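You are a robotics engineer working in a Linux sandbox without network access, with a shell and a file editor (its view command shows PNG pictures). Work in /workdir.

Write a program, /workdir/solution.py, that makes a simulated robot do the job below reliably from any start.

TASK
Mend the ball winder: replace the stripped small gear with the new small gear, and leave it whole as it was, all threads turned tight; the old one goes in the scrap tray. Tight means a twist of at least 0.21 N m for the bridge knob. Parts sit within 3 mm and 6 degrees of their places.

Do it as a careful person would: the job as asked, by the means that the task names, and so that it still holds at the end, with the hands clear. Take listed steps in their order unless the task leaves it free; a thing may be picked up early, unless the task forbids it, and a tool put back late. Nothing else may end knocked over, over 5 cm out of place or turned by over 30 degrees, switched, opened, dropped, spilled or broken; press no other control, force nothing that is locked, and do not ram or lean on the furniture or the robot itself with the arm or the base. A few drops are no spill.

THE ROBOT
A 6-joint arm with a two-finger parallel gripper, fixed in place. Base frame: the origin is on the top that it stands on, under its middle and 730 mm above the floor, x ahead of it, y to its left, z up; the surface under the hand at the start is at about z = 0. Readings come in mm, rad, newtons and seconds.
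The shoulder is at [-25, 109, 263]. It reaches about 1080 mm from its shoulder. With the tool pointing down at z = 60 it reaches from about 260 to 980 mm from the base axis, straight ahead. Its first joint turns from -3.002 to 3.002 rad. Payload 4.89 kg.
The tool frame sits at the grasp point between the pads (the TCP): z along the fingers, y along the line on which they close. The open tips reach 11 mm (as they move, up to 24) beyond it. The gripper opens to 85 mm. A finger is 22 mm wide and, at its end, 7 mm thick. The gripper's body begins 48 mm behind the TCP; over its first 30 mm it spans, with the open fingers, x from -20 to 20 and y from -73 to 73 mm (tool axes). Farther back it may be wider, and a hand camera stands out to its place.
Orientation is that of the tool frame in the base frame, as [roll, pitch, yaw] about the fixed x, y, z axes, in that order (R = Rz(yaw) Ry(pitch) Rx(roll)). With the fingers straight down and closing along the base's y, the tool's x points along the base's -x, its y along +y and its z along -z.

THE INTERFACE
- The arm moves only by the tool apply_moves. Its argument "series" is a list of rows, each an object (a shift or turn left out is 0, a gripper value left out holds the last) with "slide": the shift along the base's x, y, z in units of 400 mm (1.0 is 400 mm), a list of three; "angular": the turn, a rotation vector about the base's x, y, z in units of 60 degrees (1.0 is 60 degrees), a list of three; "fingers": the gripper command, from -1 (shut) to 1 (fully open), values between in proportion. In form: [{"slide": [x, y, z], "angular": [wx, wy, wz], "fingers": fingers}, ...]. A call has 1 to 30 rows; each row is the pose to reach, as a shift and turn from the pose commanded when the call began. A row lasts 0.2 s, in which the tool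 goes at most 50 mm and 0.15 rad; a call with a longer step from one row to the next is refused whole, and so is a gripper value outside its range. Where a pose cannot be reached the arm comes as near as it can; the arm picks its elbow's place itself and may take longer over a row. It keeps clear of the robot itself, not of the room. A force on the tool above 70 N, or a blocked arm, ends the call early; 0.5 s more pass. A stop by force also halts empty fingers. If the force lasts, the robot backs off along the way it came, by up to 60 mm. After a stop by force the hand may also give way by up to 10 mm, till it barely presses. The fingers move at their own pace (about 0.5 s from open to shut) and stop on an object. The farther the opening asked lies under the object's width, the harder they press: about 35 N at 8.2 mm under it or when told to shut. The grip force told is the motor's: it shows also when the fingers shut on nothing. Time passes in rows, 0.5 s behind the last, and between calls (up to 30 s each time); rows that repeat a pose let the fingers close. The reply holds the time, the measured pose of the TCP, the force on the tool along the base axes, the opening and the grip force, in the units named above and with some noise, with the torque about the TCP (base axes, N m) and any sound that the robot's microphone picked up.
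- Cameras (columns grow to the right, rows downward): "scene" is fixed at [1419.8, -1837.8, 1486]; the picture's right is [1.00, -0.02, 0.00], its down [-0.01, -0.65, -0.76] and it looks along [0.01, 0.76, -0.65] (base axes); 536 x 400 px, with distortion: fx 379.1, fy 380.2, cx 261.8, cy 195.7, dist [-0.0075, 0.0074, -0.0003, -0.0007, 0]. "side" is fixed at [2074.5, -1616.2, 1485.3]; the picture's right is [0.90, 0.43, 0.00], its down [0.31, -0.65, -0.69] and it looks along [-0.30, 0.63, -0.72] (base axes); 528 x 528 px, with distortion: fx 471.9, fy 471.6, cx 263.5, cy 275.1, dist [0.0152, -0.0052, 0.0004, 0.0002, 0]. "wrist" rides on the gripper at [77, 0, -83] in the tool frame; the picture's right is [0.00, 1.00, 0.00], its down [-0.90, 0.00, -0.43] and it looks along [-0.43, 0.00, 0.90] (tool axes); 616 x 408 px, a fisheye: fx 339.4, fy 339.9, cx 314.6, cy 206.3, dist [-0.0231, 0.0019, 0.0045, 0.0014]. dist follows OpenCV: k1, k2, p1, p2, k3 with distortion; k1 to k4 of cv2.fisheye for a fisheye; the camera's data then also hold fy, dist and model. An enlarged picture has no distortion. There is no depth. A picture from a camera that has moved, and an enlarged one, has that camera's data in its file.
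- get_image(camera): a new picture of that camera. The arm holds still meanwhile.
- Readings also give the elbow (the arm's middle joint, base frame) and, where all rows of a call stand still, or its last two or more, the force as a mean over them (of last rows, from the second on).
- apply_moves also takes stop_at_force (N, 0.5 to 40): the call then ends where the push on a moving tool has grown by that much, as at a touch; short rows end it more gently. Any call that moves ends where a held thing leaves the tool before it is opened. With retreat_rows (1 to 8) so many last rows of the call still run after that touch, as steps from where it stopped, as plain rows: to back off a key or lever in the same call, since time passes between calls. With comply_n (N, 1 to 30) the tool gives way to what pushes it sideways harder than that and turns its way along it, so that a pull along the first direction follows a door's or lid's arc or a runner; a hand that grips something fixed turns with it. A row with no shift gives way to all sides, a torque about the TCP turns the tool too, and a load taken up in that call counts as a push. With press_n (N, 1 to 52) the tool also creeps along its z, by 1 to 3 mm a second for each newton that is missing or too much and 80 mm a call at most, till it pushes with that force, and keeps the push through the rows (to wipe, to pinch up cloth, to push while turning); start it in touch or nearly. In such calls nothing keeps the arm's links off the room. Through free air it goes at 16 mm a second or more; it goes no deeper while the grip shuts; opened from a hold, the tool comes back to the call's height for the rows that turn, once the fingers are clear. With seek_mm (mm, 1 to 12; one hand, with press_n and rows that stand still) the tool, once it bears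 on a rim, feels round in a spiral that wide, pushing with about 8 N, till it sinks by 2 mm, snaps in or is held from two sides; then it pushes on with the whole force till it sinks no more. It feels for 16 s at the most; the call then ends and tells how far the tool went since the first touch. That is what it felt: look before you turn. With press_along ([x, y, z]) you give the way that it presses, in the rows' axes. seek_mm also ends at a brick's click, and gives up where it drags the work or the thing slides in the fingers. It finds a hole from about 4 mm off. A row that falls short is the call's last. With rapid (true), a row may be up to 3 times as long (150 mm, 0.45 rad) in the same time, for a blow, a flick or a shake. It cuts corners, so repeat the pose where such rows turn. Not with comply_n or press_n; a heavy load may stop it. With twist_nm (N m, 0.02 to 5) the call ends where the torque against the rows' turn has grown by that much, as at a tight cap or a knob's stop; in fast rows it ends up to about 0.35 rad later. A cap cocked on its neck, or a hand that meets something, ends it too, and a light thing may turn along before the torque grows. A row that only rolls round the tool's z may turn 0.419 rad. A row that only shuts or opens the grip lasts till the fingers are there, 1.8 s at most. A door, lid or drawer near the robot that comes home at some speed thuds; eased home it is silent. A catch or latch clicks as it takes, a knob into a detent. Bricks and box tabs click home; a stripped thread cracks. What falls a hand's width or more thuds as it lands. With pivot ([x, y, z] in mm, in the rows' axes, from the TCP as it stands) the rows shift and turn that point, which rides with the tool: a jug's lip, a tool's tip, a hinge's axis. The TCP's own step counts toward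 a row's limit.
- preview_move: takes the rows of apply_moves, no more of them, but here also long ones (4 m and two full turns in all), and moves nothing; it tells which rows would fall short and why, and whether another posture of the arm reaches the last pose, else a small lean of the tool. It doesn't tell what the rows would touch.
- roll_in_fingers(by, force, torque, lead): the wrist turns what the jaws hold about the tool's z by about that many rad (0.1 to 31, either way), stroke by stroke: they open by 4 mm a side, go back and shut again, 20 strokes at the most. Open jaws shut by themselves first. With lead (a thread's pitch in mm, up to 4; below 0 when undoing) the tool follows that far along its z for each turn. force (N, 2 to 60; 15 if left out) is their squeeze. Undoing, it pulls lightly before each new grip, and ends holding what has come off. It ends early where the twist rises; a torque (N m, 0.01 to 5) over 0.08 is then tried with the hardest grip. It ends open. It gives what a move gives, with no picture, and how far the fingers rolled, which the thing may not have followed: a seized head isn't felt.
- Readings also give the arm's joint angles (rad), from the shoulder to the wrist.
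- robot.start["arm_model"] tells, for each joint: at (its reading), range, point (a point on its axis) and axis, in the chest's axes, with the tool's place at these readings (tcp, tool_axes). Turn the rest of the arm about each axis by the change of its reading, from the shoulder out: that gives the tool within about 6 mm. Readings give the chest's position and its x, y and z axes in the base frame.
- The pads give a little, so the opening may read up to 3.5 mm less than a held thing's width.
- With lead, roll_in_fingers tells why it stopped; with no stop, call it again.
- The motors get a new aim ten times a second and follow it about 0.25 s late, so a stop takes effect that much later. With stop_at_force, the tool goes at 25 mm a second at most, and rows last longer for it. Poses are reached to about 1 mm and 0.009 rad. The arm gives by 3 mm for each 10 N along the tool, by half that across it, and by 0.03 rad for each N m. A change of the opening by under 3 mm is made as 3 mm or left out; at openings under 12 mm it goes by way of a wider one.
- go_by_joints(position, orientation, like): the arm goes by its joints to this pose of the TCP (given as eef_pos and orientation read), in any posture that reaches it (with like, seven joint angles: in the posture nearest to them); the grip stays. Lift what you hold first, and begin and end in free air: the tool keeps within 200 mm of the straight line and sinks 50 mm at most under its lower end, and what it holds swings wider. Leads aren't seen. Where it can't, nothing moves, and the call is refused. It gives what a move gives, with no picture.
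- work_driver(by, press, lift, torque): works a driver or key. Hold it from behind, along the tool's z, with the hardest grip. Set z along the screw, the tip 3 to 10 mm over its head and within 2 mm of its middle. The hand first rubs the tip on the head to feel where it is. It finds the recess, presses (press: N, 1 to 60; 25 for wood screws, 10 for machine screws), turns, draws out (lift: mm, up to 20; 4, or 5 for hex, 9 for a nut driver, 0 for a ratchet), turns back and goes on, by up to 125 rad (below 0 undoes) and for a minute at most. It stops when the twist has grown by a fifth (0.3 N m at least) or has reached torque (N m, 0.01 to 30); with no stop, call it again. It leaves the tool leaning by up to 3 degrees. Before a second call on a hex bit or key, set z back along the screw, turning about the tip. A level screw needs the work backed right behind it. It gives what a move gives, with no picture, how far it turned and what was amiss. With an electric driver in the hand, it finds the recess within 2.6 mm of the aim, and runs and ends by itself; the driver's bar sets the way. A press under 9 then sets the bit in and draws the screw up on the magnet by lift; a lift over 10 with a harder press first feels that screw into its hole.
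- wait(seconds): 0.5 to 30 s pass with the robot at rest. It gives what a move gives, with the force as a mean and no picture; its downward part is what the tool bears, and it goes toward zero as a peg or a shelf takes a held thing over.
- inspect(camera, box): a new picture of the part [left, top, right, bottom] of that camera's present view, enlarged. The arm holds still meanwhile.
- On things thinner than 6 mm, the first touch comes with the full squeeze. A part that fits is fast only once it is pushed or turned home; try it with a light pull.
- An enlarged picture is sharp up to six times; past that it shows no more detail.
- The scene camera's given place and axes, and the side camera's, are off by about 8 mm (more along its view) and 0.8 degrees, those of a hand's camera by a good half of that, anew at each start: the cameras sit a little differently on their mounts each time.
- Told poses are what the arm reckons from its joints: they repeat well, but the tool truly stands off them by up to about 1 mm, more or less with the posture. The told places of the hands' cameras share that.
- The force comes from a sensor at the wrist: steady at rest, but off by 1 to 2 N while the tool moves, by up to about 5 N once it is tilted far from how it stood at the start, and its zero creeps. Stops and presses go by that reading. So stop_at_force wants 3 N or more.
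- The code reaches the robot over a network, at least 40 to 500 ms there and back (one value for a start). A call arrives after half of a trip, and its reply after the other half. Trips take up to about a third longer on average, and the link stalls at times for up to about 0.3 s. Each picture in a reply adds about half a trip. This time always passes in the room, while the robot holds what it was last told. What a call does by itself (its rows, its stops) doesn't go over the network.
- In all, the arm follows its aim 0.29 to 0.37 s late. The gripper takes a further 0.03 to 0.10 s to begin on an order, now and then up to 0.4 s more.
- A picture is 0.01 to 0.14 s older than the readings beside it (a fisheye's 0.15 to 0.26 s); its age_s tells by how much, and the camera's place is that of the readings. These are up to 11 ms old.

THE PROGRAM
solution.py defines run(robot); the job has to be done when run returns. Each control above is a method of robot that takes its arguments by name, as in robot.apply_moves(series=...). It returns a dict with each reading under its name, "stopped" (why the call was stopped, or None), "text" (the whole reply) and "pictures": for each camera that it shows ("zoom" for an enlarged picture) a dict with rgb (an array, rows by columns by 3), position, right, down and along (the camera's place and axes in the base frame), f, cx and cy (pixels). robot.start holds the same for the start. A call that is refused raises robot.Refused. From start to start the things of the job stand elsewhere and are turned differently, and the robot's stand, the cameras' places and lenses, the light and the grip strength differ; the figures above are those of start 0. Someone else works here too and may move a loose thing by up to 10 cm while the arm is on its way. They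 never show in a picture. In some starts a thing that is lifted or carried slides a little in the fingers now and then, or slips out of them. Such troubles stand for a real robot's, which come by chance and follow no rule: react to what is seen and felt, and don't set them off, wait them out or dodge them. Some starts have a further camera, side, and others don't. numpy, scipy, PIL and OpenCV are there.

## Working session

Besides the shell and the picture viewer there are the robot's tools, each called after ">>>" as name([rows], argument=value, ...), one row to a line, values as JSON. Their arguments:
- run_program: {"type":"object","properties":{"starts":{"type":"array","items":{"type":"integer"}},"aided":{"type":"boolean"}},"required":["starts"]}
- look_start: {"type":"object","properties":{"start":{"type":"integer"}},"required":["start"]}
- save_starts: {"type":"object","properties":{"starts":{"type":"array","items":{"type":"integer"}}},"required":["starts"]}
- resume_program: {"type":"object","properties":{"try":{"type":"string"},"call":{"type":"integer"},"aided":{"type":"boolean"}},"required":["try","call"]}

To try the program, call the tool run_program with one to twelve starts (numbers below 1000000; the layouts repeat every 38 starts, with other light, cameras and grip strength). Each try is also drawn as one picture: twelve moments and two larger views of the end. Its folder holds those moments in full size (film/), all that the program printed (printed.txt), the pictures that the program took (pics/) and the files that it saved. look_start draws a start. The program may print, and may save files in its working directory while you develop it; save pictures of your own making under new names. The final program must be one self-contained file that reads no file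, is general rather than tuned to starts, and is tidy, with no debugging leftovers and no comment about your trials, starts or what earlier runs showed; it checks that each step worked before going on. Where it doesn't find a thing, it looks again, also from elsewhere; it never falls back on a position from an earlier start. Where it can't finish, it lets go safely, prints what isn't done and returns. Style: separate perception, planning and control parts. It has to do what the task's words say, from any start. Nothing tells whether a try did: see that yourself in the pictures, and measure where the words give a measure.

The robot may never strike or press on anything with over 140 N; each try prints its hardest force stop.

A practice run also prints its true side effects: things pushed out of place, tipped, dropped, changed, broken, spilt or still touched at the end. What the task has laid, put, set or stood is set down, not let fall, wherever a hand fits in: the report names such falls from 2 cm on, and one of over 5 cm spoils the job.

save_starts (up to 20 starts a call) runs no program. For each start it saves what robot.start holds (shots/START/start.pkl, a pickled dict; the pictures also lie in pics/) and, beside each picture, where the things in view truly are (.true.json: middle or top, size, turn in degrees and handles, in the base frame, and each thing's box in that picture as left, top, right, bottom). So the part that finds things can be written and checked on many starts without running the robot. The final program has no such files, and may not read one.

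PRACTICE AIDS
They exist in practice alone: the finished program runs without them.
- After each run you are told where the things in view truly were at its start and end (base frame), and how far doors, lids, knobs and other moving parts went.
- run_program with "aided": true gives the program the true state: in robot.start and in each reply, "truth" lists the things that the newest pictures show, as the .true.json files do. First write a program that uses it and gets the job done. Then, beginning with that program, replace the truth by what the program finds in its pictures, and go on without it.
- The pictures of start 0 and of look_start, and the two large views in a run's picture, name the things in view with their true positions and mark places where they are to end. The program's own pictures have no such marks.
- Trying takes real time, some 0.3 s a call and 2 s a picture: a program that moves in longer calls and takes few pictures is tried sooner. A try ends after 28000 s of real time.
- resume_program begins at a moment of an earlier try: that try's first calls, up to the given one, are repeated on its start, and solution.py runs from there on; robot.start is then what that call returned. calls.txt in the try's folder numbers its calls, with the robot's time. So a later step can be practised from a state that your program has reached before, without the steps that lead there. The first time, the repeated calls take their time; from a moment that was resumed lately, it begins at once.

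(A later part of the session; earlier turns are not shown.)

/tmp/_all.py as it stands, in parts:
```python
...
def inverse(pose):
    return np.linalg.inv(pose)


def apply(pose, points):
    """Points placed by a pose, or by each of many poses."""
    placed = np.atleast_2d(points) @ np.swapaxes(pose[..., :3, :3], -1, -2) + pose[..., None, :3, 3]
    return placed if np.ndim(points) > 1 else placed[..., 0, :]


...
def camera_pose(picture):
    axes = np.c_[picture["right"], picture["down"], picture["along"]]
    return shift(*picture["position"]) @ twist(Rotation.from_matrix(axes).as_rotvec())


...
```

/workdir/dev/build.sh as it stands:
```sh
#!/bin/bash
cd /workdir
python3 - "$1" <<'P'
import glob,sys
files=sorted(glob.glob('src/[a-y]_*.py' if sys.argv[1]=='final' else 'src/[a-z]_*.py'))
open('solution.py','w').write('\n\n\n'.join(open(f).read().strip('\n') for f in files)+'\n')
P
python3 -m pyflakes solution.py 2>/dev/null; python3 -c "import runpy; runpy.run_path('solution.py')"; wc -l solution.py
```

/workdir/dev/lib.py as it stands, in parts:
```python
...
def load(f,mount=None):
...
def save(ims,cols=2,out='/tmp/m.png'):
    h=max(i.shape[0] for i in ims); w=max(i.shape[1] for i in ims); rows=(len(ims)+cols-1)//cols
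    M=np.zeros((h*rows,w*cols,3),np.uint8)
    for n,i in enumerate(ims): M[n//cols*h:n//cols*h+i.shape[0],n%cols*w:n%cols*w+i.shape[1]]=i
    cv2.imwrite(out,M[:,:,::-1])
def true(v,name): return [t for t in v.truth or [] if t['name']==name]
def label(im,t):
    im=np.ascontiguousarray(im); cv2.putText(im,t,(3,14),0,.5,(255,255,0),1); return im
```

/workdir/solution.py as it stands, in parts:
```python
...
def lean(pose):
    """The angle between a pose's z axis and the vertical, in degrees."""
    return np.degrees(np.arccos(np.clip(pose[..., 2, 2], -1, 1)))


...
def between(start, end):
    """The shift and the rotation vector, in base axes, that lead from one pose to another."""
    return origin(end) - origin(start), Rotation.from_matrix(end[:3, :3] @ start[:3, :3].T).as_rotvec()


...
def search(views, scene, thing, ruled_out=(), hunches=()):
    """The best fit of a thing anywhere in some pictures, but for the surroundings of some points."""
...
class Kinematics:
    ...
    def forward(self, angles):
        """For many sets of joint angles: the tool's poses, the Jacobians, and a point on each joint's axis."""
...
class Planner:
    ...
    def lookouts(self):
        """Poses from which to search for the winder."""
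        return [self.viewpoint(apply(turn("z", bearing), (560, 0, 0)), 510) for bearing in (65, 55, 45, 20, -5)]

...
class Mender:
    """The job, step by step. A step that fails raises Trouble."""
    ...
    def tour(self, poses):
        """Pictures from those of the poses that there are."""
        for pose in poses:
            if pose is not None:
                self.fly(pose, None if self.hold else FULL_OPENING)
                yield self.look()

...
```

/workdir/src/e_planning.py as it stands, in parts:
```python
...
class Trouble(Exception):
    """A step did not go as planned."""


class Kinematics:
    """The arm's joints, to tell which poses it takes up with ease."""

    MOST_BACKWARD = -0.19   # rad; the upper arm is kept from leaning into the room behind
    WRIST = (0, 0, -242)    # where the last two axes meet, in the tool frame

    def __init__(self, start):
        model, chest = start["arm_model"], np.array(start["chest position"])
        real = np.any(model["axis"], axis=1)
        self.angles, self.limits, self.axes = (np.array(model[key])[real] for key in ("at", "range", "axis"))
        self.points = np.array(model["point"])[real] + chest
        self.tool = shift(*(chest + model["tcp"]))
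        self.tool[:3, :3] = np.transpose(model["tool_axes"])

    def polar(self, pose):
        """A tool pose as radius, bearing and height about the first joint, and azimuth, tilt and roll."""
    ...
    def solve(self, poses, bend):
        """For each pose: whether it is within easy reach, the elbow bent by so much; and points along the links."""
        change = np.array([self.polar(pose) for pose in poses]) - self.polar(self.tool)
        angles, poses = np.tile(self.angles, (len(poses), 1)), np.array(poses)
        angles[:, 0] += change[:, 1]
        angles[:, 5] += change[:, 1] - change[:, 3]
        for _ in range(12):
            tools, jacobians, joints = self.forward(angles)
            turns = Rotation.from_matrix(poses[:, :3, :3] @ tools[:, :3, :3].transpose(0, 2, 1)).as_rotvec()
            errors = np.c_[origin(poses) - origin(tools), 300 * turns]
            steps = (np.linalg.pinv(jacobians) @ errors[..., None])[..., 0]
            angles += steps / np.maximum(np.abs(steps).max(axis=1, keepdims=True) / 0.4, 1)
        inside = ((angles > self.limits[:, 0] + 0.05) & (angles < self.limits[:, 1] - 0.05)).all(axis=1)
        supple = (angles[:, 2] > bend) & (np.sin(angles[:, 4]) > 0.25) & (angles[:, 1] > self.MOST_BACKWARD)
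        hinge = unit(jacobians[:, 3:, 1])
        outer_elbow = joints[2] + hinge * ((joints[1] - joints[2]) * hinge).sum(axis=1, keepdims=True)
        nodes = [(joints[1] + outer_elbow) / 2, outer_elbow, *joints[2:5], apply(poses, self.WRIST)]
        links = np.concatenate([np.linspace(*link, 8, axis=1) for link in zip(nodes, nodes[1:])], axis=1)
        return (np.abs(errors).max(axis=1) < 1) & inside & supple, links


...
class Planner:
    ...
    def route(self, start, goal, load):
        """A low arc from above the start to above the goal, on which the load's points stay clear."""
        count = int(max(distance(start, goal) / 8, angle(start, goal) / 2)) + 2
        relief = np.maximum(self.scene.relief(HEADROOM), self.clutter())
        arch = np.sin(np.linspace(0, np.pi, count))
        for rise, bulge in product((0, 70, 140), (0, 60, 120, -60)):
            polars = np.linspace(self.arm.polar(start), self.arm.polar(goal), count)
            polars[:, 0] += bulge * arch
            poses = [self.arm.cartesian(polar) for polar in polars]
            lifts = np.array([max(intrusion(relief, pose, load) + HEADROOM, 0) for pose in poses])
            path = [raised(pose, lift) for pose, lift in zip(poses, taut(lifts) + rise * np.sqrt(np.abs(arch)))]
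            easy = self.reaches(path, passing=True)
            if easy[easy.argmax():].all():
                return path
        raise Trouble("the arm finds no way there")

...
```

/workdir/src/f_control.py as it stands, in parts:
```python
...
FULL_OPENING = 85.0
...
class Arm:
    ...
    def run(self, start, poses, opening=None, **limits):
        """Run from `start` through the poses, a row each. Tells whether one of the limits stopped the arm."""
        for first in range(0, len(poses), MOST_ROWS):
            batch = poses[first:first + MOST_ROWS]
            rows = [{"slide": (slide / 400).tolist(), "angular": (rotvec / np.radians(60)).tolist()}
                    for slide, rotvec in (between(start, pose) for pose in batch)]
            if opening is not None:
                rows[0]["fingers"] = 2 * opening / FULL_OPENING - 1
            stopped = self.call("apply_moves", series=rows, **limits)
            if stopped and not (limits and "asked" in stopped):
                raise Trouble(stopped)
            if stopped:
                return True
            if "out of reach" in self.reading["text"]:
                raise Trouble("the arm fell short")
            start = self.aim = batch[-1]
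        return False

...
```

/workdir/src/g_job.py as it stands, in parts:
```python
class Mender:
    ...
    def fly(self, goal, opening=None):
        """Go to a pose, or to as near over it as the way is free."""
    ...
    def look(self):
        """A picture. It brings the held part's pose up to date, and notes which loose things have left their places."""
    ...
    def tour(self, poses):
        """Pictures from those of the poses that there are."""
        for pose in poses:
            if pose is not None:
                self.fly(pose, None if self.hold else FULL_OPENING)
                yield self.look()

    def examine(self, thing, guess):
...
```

```bash
cd /workdir && cat src/z_debug.py | head -120; grep -rn "out of reach" runs/*/log.txt 2>/dev/null | head
```

```text
# ---------------- development only ----------------
import pickle, time, traceback
np.set_printoptions(precision=1, suppress=True, linewidth=220)
NAMES = {CAP: 'end cap', CONE: 'winding cone', PLATTER: 'platter', CRANK: 'winder crank', LEFT_KNOB: 'bridge knob', RIGHT_KNOB: 'bridge knob',
         BRIDGE: 'gear bridge', OLD_GEAR: 'stripped small gear', NEW_GEAR: 'new small gear', TRAY: 'winder scrap', WINDER: 'ball winder base'}
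CENTRES = {CAP: (0, 0, 8), CONE: (0, 0, 42), PLATTER: (0, 0, 5), CRANK: (0, -22.5, 24.5), LEFT_KNOB: (0, 0, 9), RIGHT_KNOB: (0, 0, 9), BRIDGE: (56, 0, 5),
           OLD_GEAR: (0, 0, 18), NEW_GEAR: (0, 0, 18), TRAY: (0, 0, 4), WINDER: (45, 0, 83.5)}
class D: truth = []; n = 0; calls = 0; m = None; log = None; last = ''; clock = 0; quiet = 0
def log(*a):
    if not D.quiet: print(f'[{D.calls} {D.clock:.0f}s]', *a, file=D.log, flush=True)
def six(T): return np.r_[T[:3, 3], np.degrees(Rotation.from_matrix(T[:3, :3]).as_rotvec())]
def versus(thing, pose):
    c = apply(pose, CENTRES[thing])
    L = [t for t in D.truth if t['name'] in (NAMES[thing], thing.name)]
    if not L: return f'at {c} lean {lean(pose):.1f} (no truth)'
    t = min(L, key=lambda t: np.linalg.norm(c - (t.get('centre') or t['top'])))
    return f"at {c} err {c - (t.get('centre') or t['top'])} yaw {heading(pose):.1f}/{t['yaw']} lean {lean(pose):.1f}/{t.get('tilt')}"
import os, re
START = int((re.findall(r'start(\d+)', os.getcwd()) or [0])[-1]); IR = np.random.default_rng(START)
D.carries = 0; D.drops = set(IR.choice(19, 3, replace=False).tolist()) if 5000 <= START < 6000 else set()
def inject(r, name, k):
    if not (name == 'apply_moves' and D.m.hold and len(k) == 1 and len(k['series']) > 7 and any(f.name == 'fly' for f in traceback.extract_stack())): return
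    D.carries += 1
    if D.carries - 1 not in D.drops: return
    rows = [dict(x) for x in k['series']]; n = int(IR.integers(2, max(len(rows) - 4, 3)))
    rows = rows[:n + 3]; rows[n]['fingers'] = min(2 * (D.m.hold.width + 12) / 85 - 1, 1)
    r.apply_moves(series=rows); o = dict(r.apply_moves(series=[{}, {}, {'fingers': -1}, {}, {}]))
    o['stopped'] = 'stopped: the held thing left the tool'; log('INJECTED DROP', D.m.hold.part.name, n, len(k['series']))
    return o
class Spy:
    def __init__(s, r): s.r = r; s.start = r.start; s.Refused = r.Refused
    def __getattr__(s, name):
        def f(**k):
            o = inject(s.r, name, k) or getattr(s.r, name)(**k); D.calls += 1; D.clock = o.get('clock', D.clock)
            if o.get('pictures'): D.truth = o.get('truth') or []
            if name in ('apply_moves', 'roll_in_fingers', 'wait'):
                opts = {a: b for a, b in k.items() if a != 'series'}
                log('    .', name[:5], len(k.get('series', ())), opts or '', 'p', np.array(o['eef_pos']), 'o', np.degrees(D.m.planner.arm.polar(tool_pose(o))[3:5]).round().astype(int), 'f', np.array(o.get('mean force') or o['ft_force']), 'tz', o['torque'][2], 'w', o['width'], o['gripper_force'], o.get('heard') or '', (o['stopped'] or '')[:90],
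                    'REACH' if 'out of reach' in o['text'] else '')
            return o
        return f
def wrap(owner, name, after=None, before=None, quiet=0):
    old = getattr(owner, name) if not isinstance(owner, dict) else owner[name]
    def new(*a, **k):
        if before: before(*a, **k)
        D.quiet += quiet
        try: r = old(*a, **k)
        finally: D.quiet -= quiet
        if after: after(r, *a, **k)
        return r
    owner.__setitem__(name, new) if isinstance(owner, dict) else setattr(owner, name, new)
def state():
    m = D.m
    return dict(poses={t.name: p for t, p in m.scene.poses.items()}, part=m.hold and m.hold.part.name, held=m.hold and m.hold.pose, mount=m.eyes.mount,
                fixtures=[p for _, p in m.scene.fixtures[:1]], mat=np.packbits(m.scene.mat))
def keep(v, *a):
    D.n += 1; D.last = f'v_{D.calls:04d}'
    pic = dict(jpg=cv2.imencode('.jpg', v.rgb, [1, 97, cv2.IMWRITE_JPEG_SAMPLING_FACTOR, cv2.IMWRITE_JPEG_SAMPLING_FACTOR_444])[1], told=v.told, focal=v.focal, centre=v.centre, fisheye=v.fisheye, tool=v.tool, opening=v.opening, truth=D.truth, **state())
    pic['mat'] = None if D.n != 20 else pic['mat']
    pickle.dump(pic, open(D.last + '.pk', 'wb'))
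wrap(Eyes, 'look', keep); wrap(Eyes, 'zoom', keep)
G = globals()
wrap(G, 'sight', lambda r, views, scene, thing, guess: log('  sight', D.last, thing.name, f'{r.support:.2f}', 'moved', origin(r.pose) - origin(guess), versus(thing, r.pose)))
wrap(G, 'sight_on_post', lambda r, views, scene, thing, h=0: log('  onpost', D.last, thing.name, f'{r.support:.2f}', six(inverse(scene.home(thing)) @ r.pose), versus(thing, r.pose)))
wrap(G, 'sight_in_hand', lambda r, views, scene, thing, held: log('  inhand', D.last, thing.name, f'{r.support:.2f}', 'slid', six(shift(z=-15) @ r.pose @ inverse(held) @ shift(z=15)), versus(thing, views[0].tool @ r.pose)))
wrap(G, 'search', lambda r, views, scene, thing, *a, **k: views and log('  SEARCH', D.last, len(views), thing.name, f'{r.support:.2f}', versus(thing, r.pose)), quiet=1)
wrap(G, 'is_gone', lambda r, view, scene, thing: r and log('  GONE', D.last, thing.name, versus(thing, scene.poses[thing])))
wrap(G, 'search_winder', lambda r, view: log('  winder', f'{r.support:.2f}', versus(WINDER, r.pose)), quiet=1)
wrap(G, 'calibrate', lambda r, views, *a: log('  calibrate', len(views), f'{r.support:.2f}', six(r.mount), versus(WINDER, r.pose)))
for name in ('take', 'park', 'scrap', 'put_on', 'recover', 'find', 'unscrew', 'screw_on', 'slide_on', 'withdraw'):
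    wrap(Mender, name, before=lambda m, *a, name=name: log(name.upper(), *[getattr(x, 'name', x) for x in a[:1]], m.hold.part.name if m.hold else ''))
wrap(Mender, 'examine', before=lambda m, thing, guess: log('EXAMINE', thing.name, versus(thing, guess)))
wrap(Planner, 'parking', lambda r, p, hold: log('  spot', hold.part.name, origin(r), f'lean {lean(r):.0f} hand', np.degrees(p.arm.polar(hold.tool(r))[3:5])), quiet=1)
wrap(Planner, 'grasp', lambda r, p, part: log('  grasp', part.name, origin(r[0]), np.degrees(p.arm.polar(r[0])[3:5]), 'w', r[1].width, f'rest lean {lean(r[1].rest[0]):.0f}', 'usual' if r[1].is_usual else 'PINCH'))
_init = Trouble.__init__
def _trouble(s, *a): _init(s, *a); log('TROUBLE', *a, '<-', '/'.join(f.name for f in traceback.extract_stack()[-9:-1] if f.name != 'new'))
Trouble.__init__ = _trouble
wrap(Mender, '__init__', lambda r, m, robot: setattr(D, 'm', m))
_run = run
def run(robot):
    D.log = open('log.txt', 'w'); t = time.process_time()
    try: _run(Spy(robot))
    except SystemExit: pass
    log('cpu', time.process_time() - t)
```

```bash
cd /workdir && cp solution.py /tmp/final_v1.py && cat >> solution.py <<'E'


def run(robot):
    np.set_printoptions(precision=2, suppress=True, linewidth=200)
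    m = Mender(robot)
    ask = m.arm.ask
    def spy(control, **k):
        if control == "apply_moves":
            print("rows", len(k["series"]), [np.round(np.array(r["slide"]) * 400, 1).tolist() for r in k["series"]])
            print("PREVIEW", robot.preview_move(series=k["series"])["text"])
        o = ask(control, **k)
        print("REPLY", o["text"])
        return o
    m.arm.ask = spy
    try:
        next(m.tour(m.planner.lookouts()))
    except Trouble as t:
        print("TROUBLE", t)
E
```

```text
(no output)
```

>>> run_program(starts=[215], aided=true)

```text
start 215: the program ran to its end; ended at 1 s after 2 calls; force stops 0; side effects: none; picture: runs/037_start215/film.png
truly, at the start (base frame, mm): wooden gear middle [265.0, 475.0, 58.0], turned 90.0 degrees; new small gear middle [415.0, 317.0, 27.0], turned -45.0 degrees; gear bridge middle [265.0, 436.0, 61.0], turned 90.0 degrees; platter middle [265.0, 380.0, 75.0], turned 90.0 degrees; winding cone middle [265.0, 380.0, 122.0], turned 90.0 degrees; winder crank middle [288.0, 475.0, 95.0], turned 90.0 degrees; end cap middle [265.0, 380.0, 174.0], turned 90.0 degrees; stripped small gear middle [265.0, 380.0, 52.0], turned 90.0 degrees; winder scrap top [370.0, 720.0, 13.0], turned 90.0 degrees; ball winder leaflet middle [7.0, 430.0, 213.0], turned 90.0 degrees
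truly, at the end (base frame, mm): wooden gear middle [265.0, 475.0, 58.0], turned 90.0 degrees; new small gear middle [415.0, 317.0, 27.0], turned -45.0 degrees; gear bridge middle [265.0, 436.0, 61.0], turned 90.0 degrees; platter middle [265.0, 380.0, 75.0], turned 90.0 degrees; winding cone middle [265.0, 380.0, 122.0], turned 90.0 degrees; winder crank middle [288.0, 475.0, 95.0], turned 90.0 degrees; end cap middle [265.0, 380.0, 174.0], turned 90.0 degrees; stripped small gear middle [265.0, 380.0, 52.0], turned 90.0 degrees; winder scrap top [370.0, 720.0, 13.0], turned 90.0 degrees; ball winder leaflet middle [7.0, 430.0, 213.0], turned 90.0 degrees
rows 17 [[-0.0, 0.0, 26.0], [-0.0, 0.0, 51.9], [-0.0, 0.0, 51.9], [29.9, 30.5, 52.4], [62.8, 57.5, 52.8], [98.4, 81.1, 53.2], [136.0, 101.1, 53.6], [175.5, 117.4, 54.0], [216.2, 130.0, 54.3], [257.9, 139.1, 54.6], [300.2, 144.5, 54.8], [342.8, 146.3, 55.1], [385.5, 144.8, 55.3], [427.8, 139.8, 55.5], [469.7, 131.7, 55.7], [469.7, 131.7, 55.7], [469.7, 131.7, 55.7]]
PREVIEW would fall short: row 1, 2, 3 (row 1: the arm would meet the robot's body; short by 22.0 mm and 0.0 rad; another posture of the arm reaches the last pose)
REPLY clock: 1.1
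eef_pos: [-97.7, 375.3, 358.3]
orientation: [-3.141, 0.0, -3.141]
ft_force: [0.7, 0.5, -0.1]
torque: [-0.07, 0.09, -0.01]
width: 85.2
gripper_force: 0.0
joint angles: [1.632, -0.237, 0.0, 2.004, 1.765, 1.571, 1.632]
elbow: [59.1, -101.1, 675.9]
out of reach, approached as far as the arm can: row 1 (row 1: the arm would meet the robot's body; short by 22.0 mm and 0.0 rad)
joints allow a turn about the tool's z of: [1.396, -4.538]
chest position: [0.1, -0.1, 263.1]
chest axes: [[1.0, 0.0, 0.0], [0.0, 1.0, 0.0], [0.0, 0.0, 1.0]]
TROUBLE the arm fell short
```

```bash
cd /workdir && cat > /tmp/a.py <<'E'
import sys,json; sys.path.insert(0,'dev')
from lib import *
ims=[]
for s in [215,25,4,2,16,0,1,3]:
    d=pickle.load(open(f'shots/{s}/start.pkl','rb'))
    for cam in ('side','scene'):
        if cam in d['pictures']:
            P=d['pictures'][cam]; c=camera_pose(P); l=apply(inverse(c),(0,50,350)); u=np.array([P['cx'],P['cy']])+P['f']*l[:2]/l[2]
            h=int(P['f']*600/l[2]); im=cv2.getRectSubPix(np.array(P['rgb'],np.uint8),(2*h,2*h),tuple(map(float,u)))
            ims.append(label(cv2.resize(im,(400,400),interpolation=cv2.INTER_CUBIC),f'{s} {cam}')); break
save(ims,4)
print([t for t in json.load(open('shots/215/pics/000_wrist.true.json')) if 'leaflet' in t['name']])
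E
OMP_NUM_THREADS=1 python3 /tmp/a.py
```

```text
Traceback (most recent call last):
  File "/tmp/a.py", line 12, in <module>
    print([t for t in json.load(open('shots/215/pics/000_wrist.true.json')) if 'leaflet' in t['name']])
                                                                                            ~^^^^^^^^
TypeError: string indices must be integers, not 'str'
```

View /tmp/m.png

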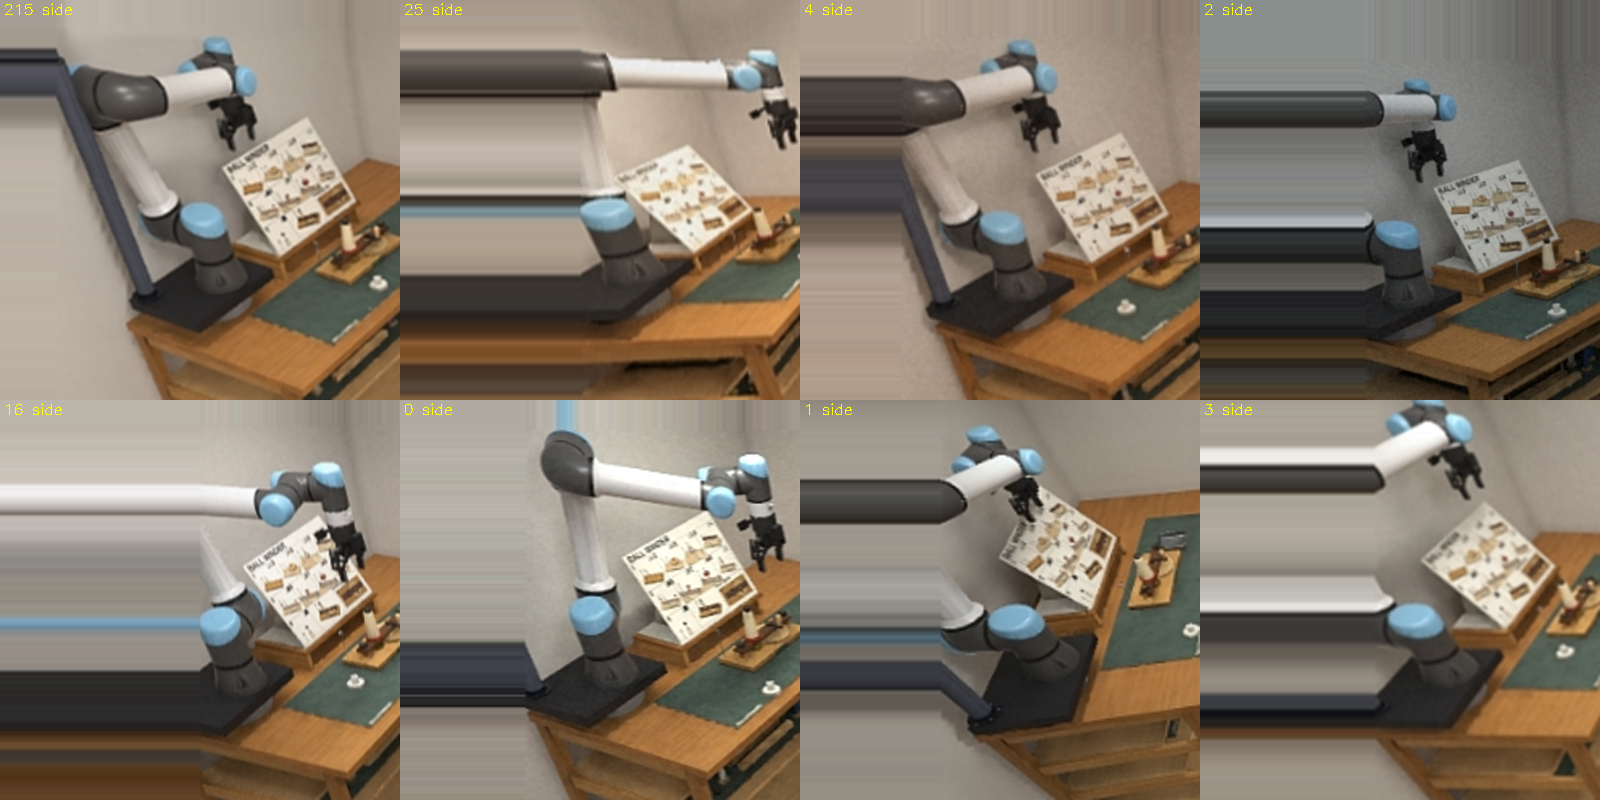

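```bash
cd /workdir && cp /tmp/final_v1.py solution.py && cat >> solution.py <<'E'


def run(robot):
    import re
    m = Mender(robot)
    K, start = m.planner.arm, m.arm.pose
    out = []
    for q1 in (-0.3, 0.2, 0.6, 0.9, 1.1, 1.3, 1.45, 1.6, 1.75, 1.9):
        leans = np.arange(0.1, -0.47, -0.02)
        A = np.tile(K.angles, (len(leans), 1))
        A[:, 0], A[:, 1], A[:, 5] = q1, leans, q1
        A[:, 2] = 1.65 - leans
        A[:, 3] = 1.65
        tools = K.forward(A)[0]
        rows = [{"slide": (s / 400).tolist(), "angular": (r / np.radians(60)).tolist()} for s, r in (between(start, t) for t in tools)]
        text = robot.preview_move(series=rows)["text"]
        hit = re.search(r"row (\d+)", text) if "short" in text else None
        out.append(f"{q1}:{leans[int(hit[1]) - 1]:.2f}{'' if 'body' in text else '?'}" if hit else f"{q1}:-")
    print("LIM", " ".join(out), "| start", np.round(K.angles[:2], 2), "tilt", round(float(lean(tools[0])), 1))
E
```

```text
(no output)
```

>>> run_program(starts=[215,4,2,25,16,34], aided=true)

```text
start 215: the program ran to its end; ended at 1 s after 10 calls; force stops 0; side effects: none; picture: runs/038_start215/film.png
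truly, at the start (base frame, mm): wooden gear middle [265.0, 475.0, 58.0], turned 90.0 degrees; new small gear middle [415.0, 317.0, 27.0], turned -45.0 degrees; gear bridge middle [265.0, 436.0, 61.0], turned 90.0 degrees; platter middle [265.0, 380.0, 75.0], turned 90.0 degrees; winding cone middle [265.0, 380.0, 122.0], turned 90.0 degrees; winder crank middle [288.0, 475.0, 95.0], turned 90.0 degrees; end cap middle [265.0, 380.0, 174.0], turned 90.0 degrees; stripped small gear middle [265.0, 380.0, 52.0], turned 90.0 degrees; winder scrap top [370.0, 720.0, 13.0], turned 90.0 degrees; ball winder leaflet middle [7.0, 430.0, 213.0], turned 90.0 degrees
truly, at the end (base frame, mm): wooden gear middle [265.0, 475.0, 58.0], turned 90.0 degrees; new small gear middle [415.0, 317.0, 27.0], turned -45.0 degrees; gear bridge middle [265.0, 436.0, 61.0], turned 90.0 degrees; platter middle [265.0, 380.0, 75.0], turned 90.0 degrees; winding cone middle [265.0, 380.0, 122.0], turned 90.0 degrees; winder crank middle [288.0, 475.0, 95.0], turned 90.0 degrees; end cap middle [265.0, 380.0, 174.0], turned 90.0 degrees; stripped small gear middle [265.0, 380.0, 52.0], turned 90.0 degrees; winder scrap top [370.0, 720.0, 13.0], turned 90.0 degrees; ball winder leaflet middle [7.0, 430.0, 213.0], turned 90.0 degrees
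LIM -0.3:0.10 0.2:0.10 0.6:0.10 0.9:-0.30 1.1:-0.30 1.3:-0.32 1.45:-0.30 1.6:-0.26 1.75:-0.20 1.9:-0.16 | start [ 1.63 -0.24] tilt 180.0

start 4: the program ran to its end; ended at 1 s after 10 calls; force stops 0; side effects: none; picture: runs/038_start4/film.png
truly, at the start (base frame, mm): wooden gear middle [265.0, 525.0, 58.0], turned 90.0 degrees; new small gear middle [316.0, 166.0, 27.0], turned -80.0 degrees; gear bridge middle [265.0, 486.0, 61.0], turned 90.0 degrees; platter middle [265.0, 430.0, 75.0], turned 90.0 degrees; winding cone middle [265.0, 430.0, 122.0], turned 90.0 degrees; bridge knob middle [265.0, 362.0, 75.0], turned 90.0 degrees; winder crank middle [288.0, 525.0, 95.0], turned 90.0 degrees; end cap middle [265.0, 430.0, 174.0], turned 90.0 degrees; stripped small gear middle [265.0, 430.0, 52.0], turned 90.0 degrees; winder scrap top [370.0, 770.0, 13.0], turned 90.0 degrees; ball winder leaflet middle [7.0, 480.0, 213.0], turned 90.0 degrees
truly, at the end (base frame, mm): wooden gear middle [265.0, 525.0, 58.0], turned 90.0 degrees; new small gear middle [316.0, 166.0, 27.0], turned -80.0 degrees; gear bridge middle [265.0, 486.0, 61.0], turned 90.0 degrees; platter middle [265.0, 430.0, 75.0], turned 90.0 degrees; winding cone middle [265.0, 430.0, 122.0], turned 90.0 degrees; bridge knob middle [265.0, 362.0, 75.0], turned 90.0 degrees; winder crank middle [288.0, 525.0, 95.0], turned 90.0 degrees; end cap middle [265.0, 430.0, 174.0], turned 90.0 degrees; stripped small gear middle [265.0, 430.0, 52.0], turned 90.0 degrees; winder scrap top [370.0, 770.0, 13.0], turned 90.0 degrees; ball winder leaflet middle [7.0, 480.0, 213.0], turned 90.0 degrees
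LIM -0.3:0.10 0.2:0.10 0.6:0.10 0.9:-0.30 1.1:-0.30 1.3:-0.32 1.45:-0.32 1.6:-0.28 1.75:-0.22 1.9:-0.16 | start [ 1.61 -0.26] tilt 180.0

start 2: the program ran to its end; ended at 2 s after 10 calls; force stops 0; side effects: none; picture: runs/038_start2/film.png
truly, at the start (base frame, mm): wooden gear middle [215.0, 575.0, 58.0], turned 90.0 degrees; new small gear middle [384.0, 296.0, 27.0], turned -14.0 degrees; gear bridge middle [215.0, 536.0, 61.0], turned 90.0 degrees; platter middle [215.0, 480.0, 75.0], turned 90.0 degrees; winding cone middle [215.0, 480.0, 122.0], turned 90.0 degrees; bridge knob middle [215.0, 412.0, 75.0], turned 90.0 degrees; winder crank middle [238.0, 575.0, 95.0], turned 90.0 degrees; end cap middle [215.0, 480.0, 174.0], turned 90.0 degrees; stripped small gear middle [215.0, 480.0, 52.0], turned 90.0 degrees; ball winder leaflet middle [-43.0, 530.0, 213.0], turned 90.0 degrees
truly, at the end (base frame, mm): wooden gear middle [215.0, 575.0, 58.0], turned 90.0 degrees; new small gear middle [384.0, 296.0, 27.0], turned -14.0 degrees; gear bridge middle [215.0, 536.0, 61.0], turned 90.0 degrees; platter middle [215.0, 480.0, 75.0], turned 90.0 degrees; winding cone middle [215.0, 480.0, 122.0], turned 90.0 degrees; bridge knob middle [215.0, 412.0, 75.0], turned 90.0 degrees; winder crank middle [238.0, 575.0, 95.0], turned 90.0 degrees; end cap middle [215.0, 480.0, 174.0], turned 90.0 degrees; stripped small gear middle [215.0, 480.0, 52.0], turned 90.0 degrees; ball winder leaflet middle [-43.0, 530.0, 213.0], turned 90.0 degrees
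LIM -0.3:0.10 0.2:0.10 0.6:0.10 0.9:-0.30 1.1:-0.30 1.3:-0.34 1.45:-0.34 1.6:-0.30 1.75:-0.24 1.9:-0.20 | start [ 1.76 -0.22] tilt 180.0

start 25: the program ran to its end; ended at 1 s after 10 calls; force stops 0; side effects: none; picture: runs/038_start25/film.png
truly, at the start (base frame, mm): wooden gear middle [265.0, 475.0, 58.0], turned 90.0 degrees; new small gear middle [415.0, 317.0, 27.0], turned -45.0 degrees; gear bridge middle [265.0, 436.0, 61.0], turned 90.0 degrees; platter middle [265.0, 380.0, 75.0], turned 90.0 degrees; winding cone middle [265.0, 380.0, 122.0], turned 90.0 degrees; bridge knob middle [265.0, 312.0, 75.0], turned 90.0 degrees; bridge knob middle [265.0, 560.0, 75.0], turned 90.0 degrees; winder crank middle [288.0, 475.0, 95.0], turned 90.0 degrees; end cap middle [265.0, 380.0, 174.0], turned 90.0 degrees; winder scrap top [370.0, 720.0, 13.0], turned 90.0 degrees; ball winder base middle [265.0, 425.0, 93.0], turned 90.0 degrees; ball winder kit board middle [310.0, 430.0, 5.0], turned 90.0 degrees; ball winder leaflet middle [7.0, 430.0, 213.0], turned 90.0 degrees
truly, at the end (base frame, mm): wooden gear middle [265.0, 475.0, 58.0], turned 90.0 degrees; new small gear middle [415.0, 317.0, 27.0], turned -45.0 degrees; gear bridge middle [265.0, 436.0, 61.0], turned 90.0 degrees; platter middle [265.0, 380.0, 75.0], turned 90.0 degrees; winding cone middle [265.0, 380.0, 122.0], turned 90.0 degrees; bridge knob middle [265.0, 312.0, 75.0], turned 90.0 degrees; bridge knob middle [265.0, 560.0, 75.0], turned 90.0 degrees; winder crank middle [288.0, 475.0, 95.0], turned 90.0 degrees; end cap middle [265.0, 380.0, 174.0], turned 90.0 degrees; winder scrap top [370.0, 720.0, 13.0], turned 90.0 degrees; ball winder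 base middle [265.0, 425.0, 93.0], turned 90.0 degrees; ball winder kit board middle [310.0, 430.0, 5.0], turned 90.0 degrees; ball winder leaflet middle [7.0, 430.0, 213.0], turned 90.0 degrees
LIM -0.3:- 0.2:- 0.6:-0.40 0.9:-0.30 1.1:-0.30 1.3:-0.26 1.45:-0.22 1.6:-0.18 1.75:-0.12 1.9:-0.06 | start [0.69 0.15] tilt 180.0

start 16: the program ran to its end; ended at 2 s after 10 calls; force stops 0; side effects: none; picture: runs/038_start16/film.png
truly, at the start (base frame, mm): wooden gear middle [265.0, 525.0, 58.0], turned 90.0 degrees; new small gear middle [305.0, 228.0, 27.0], turned -136.0 degrees; gear bridge middle [265.0, 486.0, 61.0], turned 90.0 degrees; platter middle [265.0, 430.0, 75.0], turned 90.0 degrees; winding cone middle [265.0, 430.0, 122.0], turned 90.0 degrees; bridge knob middle [265.0, 362.0, 75.0], turned 90.0 degrees; bridge knob middle [265.0, 610.0, 75.0], turned 90.0 degrees; winder crank middle [288.0, 525.0, 95.0], turned 90.0 degrees; end cap middle [265.0, 430.0, 174.0], turned 90.0 degrees; stripped small gear middle [265.0, 430.0, 52.0], turned 90.0 degrees; winder scrap top [370.0, 770.0, 13.0], turned 90.0 degrees
truly, at the end (base frame, mm): wooden gear middle [265.0, 525.0, 58.0], turned 90.0 degrees; new small gear middle [305.0, 228.0, 27.0], turned -136.0 degrees; gear bridge middle [265.0, 486.0, 61.0], turned 90.0 degrees; platter middle [265.0, 430.0, 75.0], turned 90.0 degrees; winding cone middle [265.0, 430.0, 122.0], turned 90.0 degrees; bridge knob middle [265.0, 362.0, 75.0], turned 90.0 degrees; bridge knob middle [265.0, 610.0, 75.0], turned 90.0 degrees; winder crank middle [288.0, 525.0, 95.0], turned 90.0 degrees; end cap middle [265.0, 430.0, 174.0], turned 90.0 degrees; stripped small gear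 middle [265.0, 430.0, 52.0], turned 90.0 degrees; winder scrap top [370.0, 770.0, 13.0], turned 90.0 degrees
LIM -0.3:- 0.2:- 0.6:-0.40 0.9:-0.30 1.1:-0.30 1.3:-0.26 1.45:-0.22 1.6:0.10 1.75:0.10 1.9:0.10 | start [ 0.29 -0.24] tilt 180.0

start 34: the program ran to its end; ended at 2 s after 10 calls; force stops 0; side effects: none; picture: runs/038_start34/film.png
truly, at the start (base frame, mm): wooden gear middle [264.0, 525.0, 58.0], turned 90.0 degrees; new small gear middle [325.0, 199.0, 27.0], turned 31.0 degrees; gear bridge middle [264.0, 486.0, 61.0], turned 90.0 degrees; platter middle [264.0, 430.0, 75.0], turned 90.0 degrees; winding cone middle [264.0, 430.0, 122.0], turned 90.0 degrees; bridge knob middle [264.0, 362.0, 75.0], turned 90.0 degrees; bridge knob middle [264.0, 610.0, 75.0], turned 90.0 degrees; winder crank middle [287.0, 525.0, 95.0], turned 90.0 degrees; end cap middle [264.0, 430.0, 174.0], turned 90.0 degrees; stripped small gear middle [264.0, 430.0, 52.0], turned 90.0 degrees; winder scrap top [369.0, 770.0, 13.0], turned 90.0 degrees
truly, at the end (base frame, mm): wooden gear middle [264.0, 525.0, 58.0], turned 90.0 degrees; new small gear middle [325.0, 199.0, 27.0], turned 31.0 degrees; gear bridge middle [264.0, 486.0, 61.0], turned 90.0 degrees; platter middle [264.0, 430.0, 75.0], turned 90.0 degrees; winding cone middle [264.0, 430.0, 122.0], turned 90.0 degrees; bridge knob middle [264.0, 362.0, 75.0], turned 90.0 degrees; bridge knob middle [264.0, 610.0, 75.0], turned 90.0 degrees; winder crank middle [287.0, 525.0, 95.0], turned 90.0 degrees; end cap middle [264.0, 430.0, 174.0], turned 90.0 degrees; stripped small gear middle [264.0, 430.0, 52.0], turned 90.0 degrees; winder scrap top [369.0, 770.0, 13.0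], turned 90.0 degrees
LIM -0.3:- 0.2:- 0.6:-0.40 0.9:-0.30 1.1:-0.30 1.3:-0.26 1.45:-0.22 1.6:-0.18 1.75:0.10 1.9:0.10 | start [0.09 0.21] tilt 180.0
```

```bash
cd /workdir && cat dev/ed.py && cat > /tmp/e.py <<'E'
import sys; sys.path.insert(0,'dev')
from ed import *
def rep(f,a,b):
    s=open(f).read(); assert s.count(a)==1,(f,a,s.count(a)); open(f,'w').write(s.replace(a,b))
P,C,J='src/e_planning.py','src/f_control.py','src/g_job.py'
rep(P,'''    """A step did not go as planned."""
''','''    """A step did not go as planned."""


class OutOfReach(Trouble):
    """The arm does not get to a pose."""
''')
rep(P,'''    MOST_BACKWARD = -0.19   # rad; the upper arm is kept from leaning into the room behind
    WRIST = (0, 0, -242)    # where the last two axes meet, in the tool frame
''','''    WRIST = (0, 0, -242)   # where the last two axes meet, in the tool frame
    # Angles of the first joint, and the least of the second at which the elbow clears the room and the robot's post.
    MOST_BACKWARD = ((1.3, 1.9), (-0.19, 0.0))
''')
rep(P,'''        supple = (angles[:, 2] > bend) & (np.sin(angles[:, 4]) > 0.25) & (angles[:, 1] > self.MOST_BACKWARD)
''','''        inside &= angles[:, 1] > np.interp(angles[:, 0], *self.MOST_BACKWARD)
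        supple = (angles[:, 2] > bend) & (np.sin(angles[:, 4]) > 0.25)
''')
rep(P,'''        """A low arc from above the start to above the goal, on which the load's points stay clear."""
''','''        """A low arc from above the start to above the goal, on which the load's points stay clear.

        Where the arm is cramped at the start, the arc begins a little farther on, so that it makes room as it rises.
        """
''')
rep(P,'''                return path
        raise Trouble("the arm finds no way there")''','''                return path[min(easy.argmax(), 2):]
        raise OutOfReach("the arm finds no way there")''')
rep(C,'''raise Trouble("the arm fell short")''','''raise OutOfReach("the arm fell short")''')
rep(J,'''        """Pictures from those of the poses that there are."""
        for pose in poses:
            if pose is not None:
                self.fly(pose, None if self.hold else FULL_OPENING)
                yield self.look()
''','''        """Pictures from those of the poses that there are, and that the arm gets to."""
        for pose in (pose for pose in poses if pose is not None):
            with suppress(OutOfReach):
                self.fly(pose, None if self.hold else FULL_OPENING)
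                yield self.look()
''')
E
python3 /tmp/e.py && dev/build.sh final && awk 'length>120' solution.py; grep -n "self.tour(" solution.py
```

```text
def sub(f,a,b,n=1):
    f='/workdir/src/'+f; s=open(f).read(); assert s.count(a)>=1,(f,a); open(f,'w').write(s.replace(a,b,n))
def span(f,a,z,b):
    """replace from the start of a up to (not including) z"""
    f='/workdir/src/'+f; s=open(f).read(); i=s.index(a); j=s.index(z,i) if z else len(s); open(f,'w').write(s[:i]+b+s[j:])
1890 solution.py
1520:        for view in self.tour(self.planner.sides(thing.middle(guess), 170 + 1.5 * thing.shape.size)):
1546:        for fit in self.sightings(thing, chain([views], (list(self.tour(poses)) for poses in tours))):
1556:        views = list(self.tour(self.planner.overviews(self.planner.OVERVIEWS[0]))) if look_round else ()
1579:        fits = map(search_winder, self.tour(self.planner.lookouts()))
1587:        overviews = list(self.tour(self.planner.overviews(self.planner.OVERVIEWS[0])))
1588:        sides = list(self.tour(self.planner.sides(apply(fit.pose, (45, 0, 30)), 330)))
1876:                next(self.tour(self.planner.overviews([(45, 0)])), None)
```

>>> save_starts(starts=[7000,7001,7002,7003,7004,7005,7006,7007,7008,7009,7010,7011,7012,7013,7014,7015,7016,7017,7018,7019])

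```text
shots/7000: start.pkl, pics/000_scene.true.json, pics/000_wrist.true.json, pics/000_side.true.json
shots/7001: start.pkl, pics/000_scene.true.json, pics/000_wrist.true.json, pics/000_side.true.json
shots/7002: start.pkl, pics/000_scene.true.json, pics/000_wrist.true.json, pics/000_side.true.json
shots/7003: start.pkl, pics/000_scene.true.json, pics/000_wrist.true.json, pics/000_side.true.json
shots/7004: start.pkl, pics/000_scene.true.json, pics/000_wrist.true.json, pics/000_side.true.json
shots/7005: start.pkl, pics/000_scene.true.json, pics/000_wrist.true.json, pics/000_side.true.json
shots/7006: start.pkl, pics/000_scene.true.json, pics/000_wrist.true.json, pics/000_side.true.json
shots/7007: start.pkl, pics/000_scene.true.json, pics/000_wrist.true.json, pics/000_side.true.json
shots/7008: start.pkl, pics/000_scene.true.json, pics/000_wrist.true.json, pics/000_side.true.json
shots/7009: start.pkl, pics/000_scene.true.json, pics/000_wrist.true.json, pics/000_side.true.json
shots/7010: start.pkl, pics/000_scene.true.json, pics/000_wrist.true.json, pics/000_side.true.json
shots/7011: start.pkl, pics/000_scene.true.json, pics/000_wrist.true.json, pics/000_side.true.json
shots/7012: start.pkl, pics/000_scene.true.json, pics/000_wrist.true.json, pics/000_side.true.json
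shots/7013: start.pkl, pics/000_scene.true.json, pics/000_wrist.true.json, pics/000_side.true.json
shots/7014: start.pkl, pics/000_scene.true.json, pics/000_wrist.true.json, pics/000_side.true.json
shots/7015: start.pkl, pics/000_scene.true.json, pics/000_wrist.true.json, pics/000_side.true.json
shots/7016: start.pkl, pics/000_scene.true.json, pics/000_wrist.true.json, pics/000_side.true.json
shots/7017: start.pkl, pics/000_scene.true.json, pics/000_wrist.true.json, pics/000_side.true.json
shots/7018: start.pkl, pics/000_scene.true.json, pics/000_wrist.true.json, pics/000_side.true.json
shots/7019: start.pkl, pics/000_scene.true.json, pics/000_wrist.true.json, pics/000_side.true.json
```

>>> save_starts(starts=[7020,7021,7022,7023,7024,7025,7026,7027,7028,7029,7030,7031,7032,7033,7034,7035,7036,7037,7038,7039])

```text
shots/7020: start.pkl, pics/000_scene.true.json, pics/000_wrist.true.json, pics/000_side.true.json
shots/7021: start.pkl, pics/000_scene.true.json, pics/000_wrist.true.json, pics/000_side.true.json
shots/7022: start.pkl, pics/000_scene.true.json, pics/000_wrist.true.json, pics/000_side.true.json
shots/7023: start.pkl, pics/000_scene.true.json, pics/000_wrist.true.json, pics/000_side.true.json
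shots/7024: start.pkl, pics/000_scene.true.json, pics/000_wrist.true.json, pics/000_side.true.json
shots/7025: start.pkl, pics/000_scene.true.json, pics/000_wrist.true.json, pics/000_side.true.json
shots/7026: start.pkl, pics/000_scene.true.json, pics/000_wrist.true.json, pics/000_side.true.json
shots/7027: start.pkl, pics/000_scene.true.json, pics/000_wrist.true.json, pics/000_side.true.json
shots/7028: start.pkl, pics/000_scene.true.json, pics/000_wrist.true.json, pics/000_side.true.json
shots/7029: start.pkl, pics/000_scene.true.json, pics/000_wrist.true.json, pics/000_side.true.json
shots/7030: start.pkl, pics/000_scene.true.json, pics/000_wrist.true.json, pics/000_side.true.json
shots/7031: start.pkl, pics/000_scene.true.json, pics/000_wrist.true.json, pics/000_side.true.json
shots/7032: start.pkl, pics/000_scene.true.json, pics/000_wrist.true.json, pics/000_side.true.json
shots/7033: start.pkl, pics/000_scene.true.json, pics/000_wrist.true.json, pics/000_side.true.json
shots/7034: start.pkl, pics/000_scene.true.json, pics/000_wrist.true.json, pics/000_side.true.json
shots/7035: start.pkl, pics/000_scene.true.json, pics/000_wrist.true.json, pics/000_side.true.json
shots/7036: start.pkl, pics/000_scene.true.json, pics/000_wrist.true.json, pics/000_side.true.json
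shots/7037: start.pkl, pics/000_scene.true.json, pics/000_wrist.true.json, pics/000_side.true.json
shots/7038: start.pkl, pics/000_scene.true.json, pics/000_wrist.true.json, pics/000_side.true.json
shots/7039: start.pkl, pics/000_scene.true.json, pics/000_wrist.true.json, pics/000_side.true.json
```

>>> save_starts(starts=[7040,7041,7042,7043,7044,7045,7046,7047,7048,7049,7050,7051,7052,7053,7054,7055,7056,7057,7058,7059])

```text
shots/7040: start.pkl, pics/000_scene.true.json, pics/000_wrist.true.json, pics/000_side.true.json
shots/7041: start.pkl, pics/000_scene.true.json, pics/000_wrist.true.json, pics/000_side.true.json
shots/7042: start.pkl, pics/000_scene.true.json, pics/000_wrist.true.json, pics/000_side.true.json
shots/7043: start.pkl, pics/000_scene.true.json, pics/000_wrist.true.json, pics/000_side.true.json
shots/7044: start.pkl, pics/000_scene.true.json, pics/000_wrist.true.json, pics/000_side.true.json
shots/7045: start.pkl, pics/000_scene.true.json, pics/000_wrist.true.json, pics/000_side.true.json
shots/7046: start.pkl, pics/000_scene.true.json, pics/000_wrist.true.json, pics/000_side.true.json
shots/7047: start.pkl, pics/000_scene.true.json, pics/000_wrist.true.json, pics/000_side.true.json
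shots/7048: start.pkl, pics/000_scene.true.json, pics/000_wrist.true.json, pics/000_side.true.json
shots/7049: start.pkl, pics/000_scene.true.json, pics/000_wrist.true.json, pics/000_side.true.json
shots/7050: start.pkl, pics/000_scene.true.json, pics/000_wrist.true.json, pics/000_side.true.json
shots/7051: start.pkl, pics/000_scene.true.json, pics/000_wrist.true.json, pics/000_side.true.json
shots/7052: start.pkl, pics/000_scene.true.json, pics/000_wrist.true.json, pics/000_side.true.json
shots/7053: start.pkl, pics/000_scene.true.json, pics/000_wrist.true.json, pics/000_side.true.json
shots/7054: start.pkl, pics/000_scene.true.json, pics/000_wrist.true.json, pics/000_side.true.json
shots/7055: start.pkl, pics/000_scene.true.json, pics/000_wrist.true.json, pics/000_side.true.json
shots/7056: start.pkl, pics/000_scene.true.json, pics/000_wrist.true.json, pics/000_side.true.json
shots/7057: start.pkl, pics/000_scene.true.json, pics/000_wrist.true.json, pics/000_side.true.json
shots/7058: start.pkl, pics/000_scene.true.json, pics/000_wrist.true.json, pics/000_side.true.json
shots/7059: start.pkl, pics/000_scene.true.json, pics/000_wrist.true.json, pics/000_side.true.json
```

>>> save_starts(starts=[7060,7061,7062,7063,7064,7065,7066,7067,7068,7069,7070,7071,7072,7073,7074,7075,7076,7077,7078,7079])

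```text
shots/7060: start.pkl, pics/000_scene.true.json, pics/000_wrist.true.json, pics/000_side.true.json
shots/7061: start.pkl, pics/000_scene.true.json, pics/000_wrist.true.json, pics/000_side.true.json
shots/7062: start.pkl, pics/000_scene.true.json, pics/000_wrist.true.json, pics/000_side.true.json
shots/7063: start.pkl, pics/000_scene.true.json, pics/000_wrist.true.json, pics/000_side.true.json
shots/7064: start.pkl, pics/000_scene.true.json, pics/000_wrist.true.json, pics/000_side.true.json
shots/7065: start.pkl, pics/000_scene.true.json, pics/000_wrist.true.json, pics/000_side.true.json
shots/7066: start.pkl, pics/000_scene.true.json, pics/000_wrist.true.json, pics/000_side.true.json
shots/7067: start.pkl, pics/000_scene.true.json, pics/000_wrist.true.json, pics/000_side.true.json
shots/7068: start.pkl, pics/000_scene.true.json, pics/000_wrist.true.json, pics/000_side.true.json
shots/7069: start.pkl, pics/000_scene.true.json, pics/000_wrist.true.json, pics/000_side.true.json
shots/7070: start.pkl, pics/000_scene.true.json, pics/000_wrist.true.json, pics/000_side.true.json
shots/7071: start.pkl, pics/000_scene.true.json, pics/000_wrist.true.json, pics/000_side.true.json
shots/7072: start.pkl, pics/000_scene.true.json, pics/000_wrist.true.json, pics/000_side.true.json
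shots/7073: start.pkl, pics/000_scene.true.json, pics/000_wrist.true.json, pics/000_side.true.json
shots/7074: start.pkl, pics/000_scene.true.json, pics/000_wrist.true.json, pics/000_side.true.json
shots/7075: start.pkl, pics/000_scene.true.json, pics/000_wrist.true.json, pics/000_side.true.json
shots/7076: start.pkl, pics/000_scene.true.json, pics/000_wrist.true.json, pics/000_side.true.json
shots/7077: start.pkl, pics/000_scene.true.json, pics/000_wrist.true.json, pics/000_side.true.json
shots/7078: start.pkl, pics/000_scene.true.json, pics/000_wrist.true.json, pics/000_side.true.json
shots/7079: start.pkl, pics/000_scene.true.json, pics/000_wrist.true.json, pics/000_side.true.json
```

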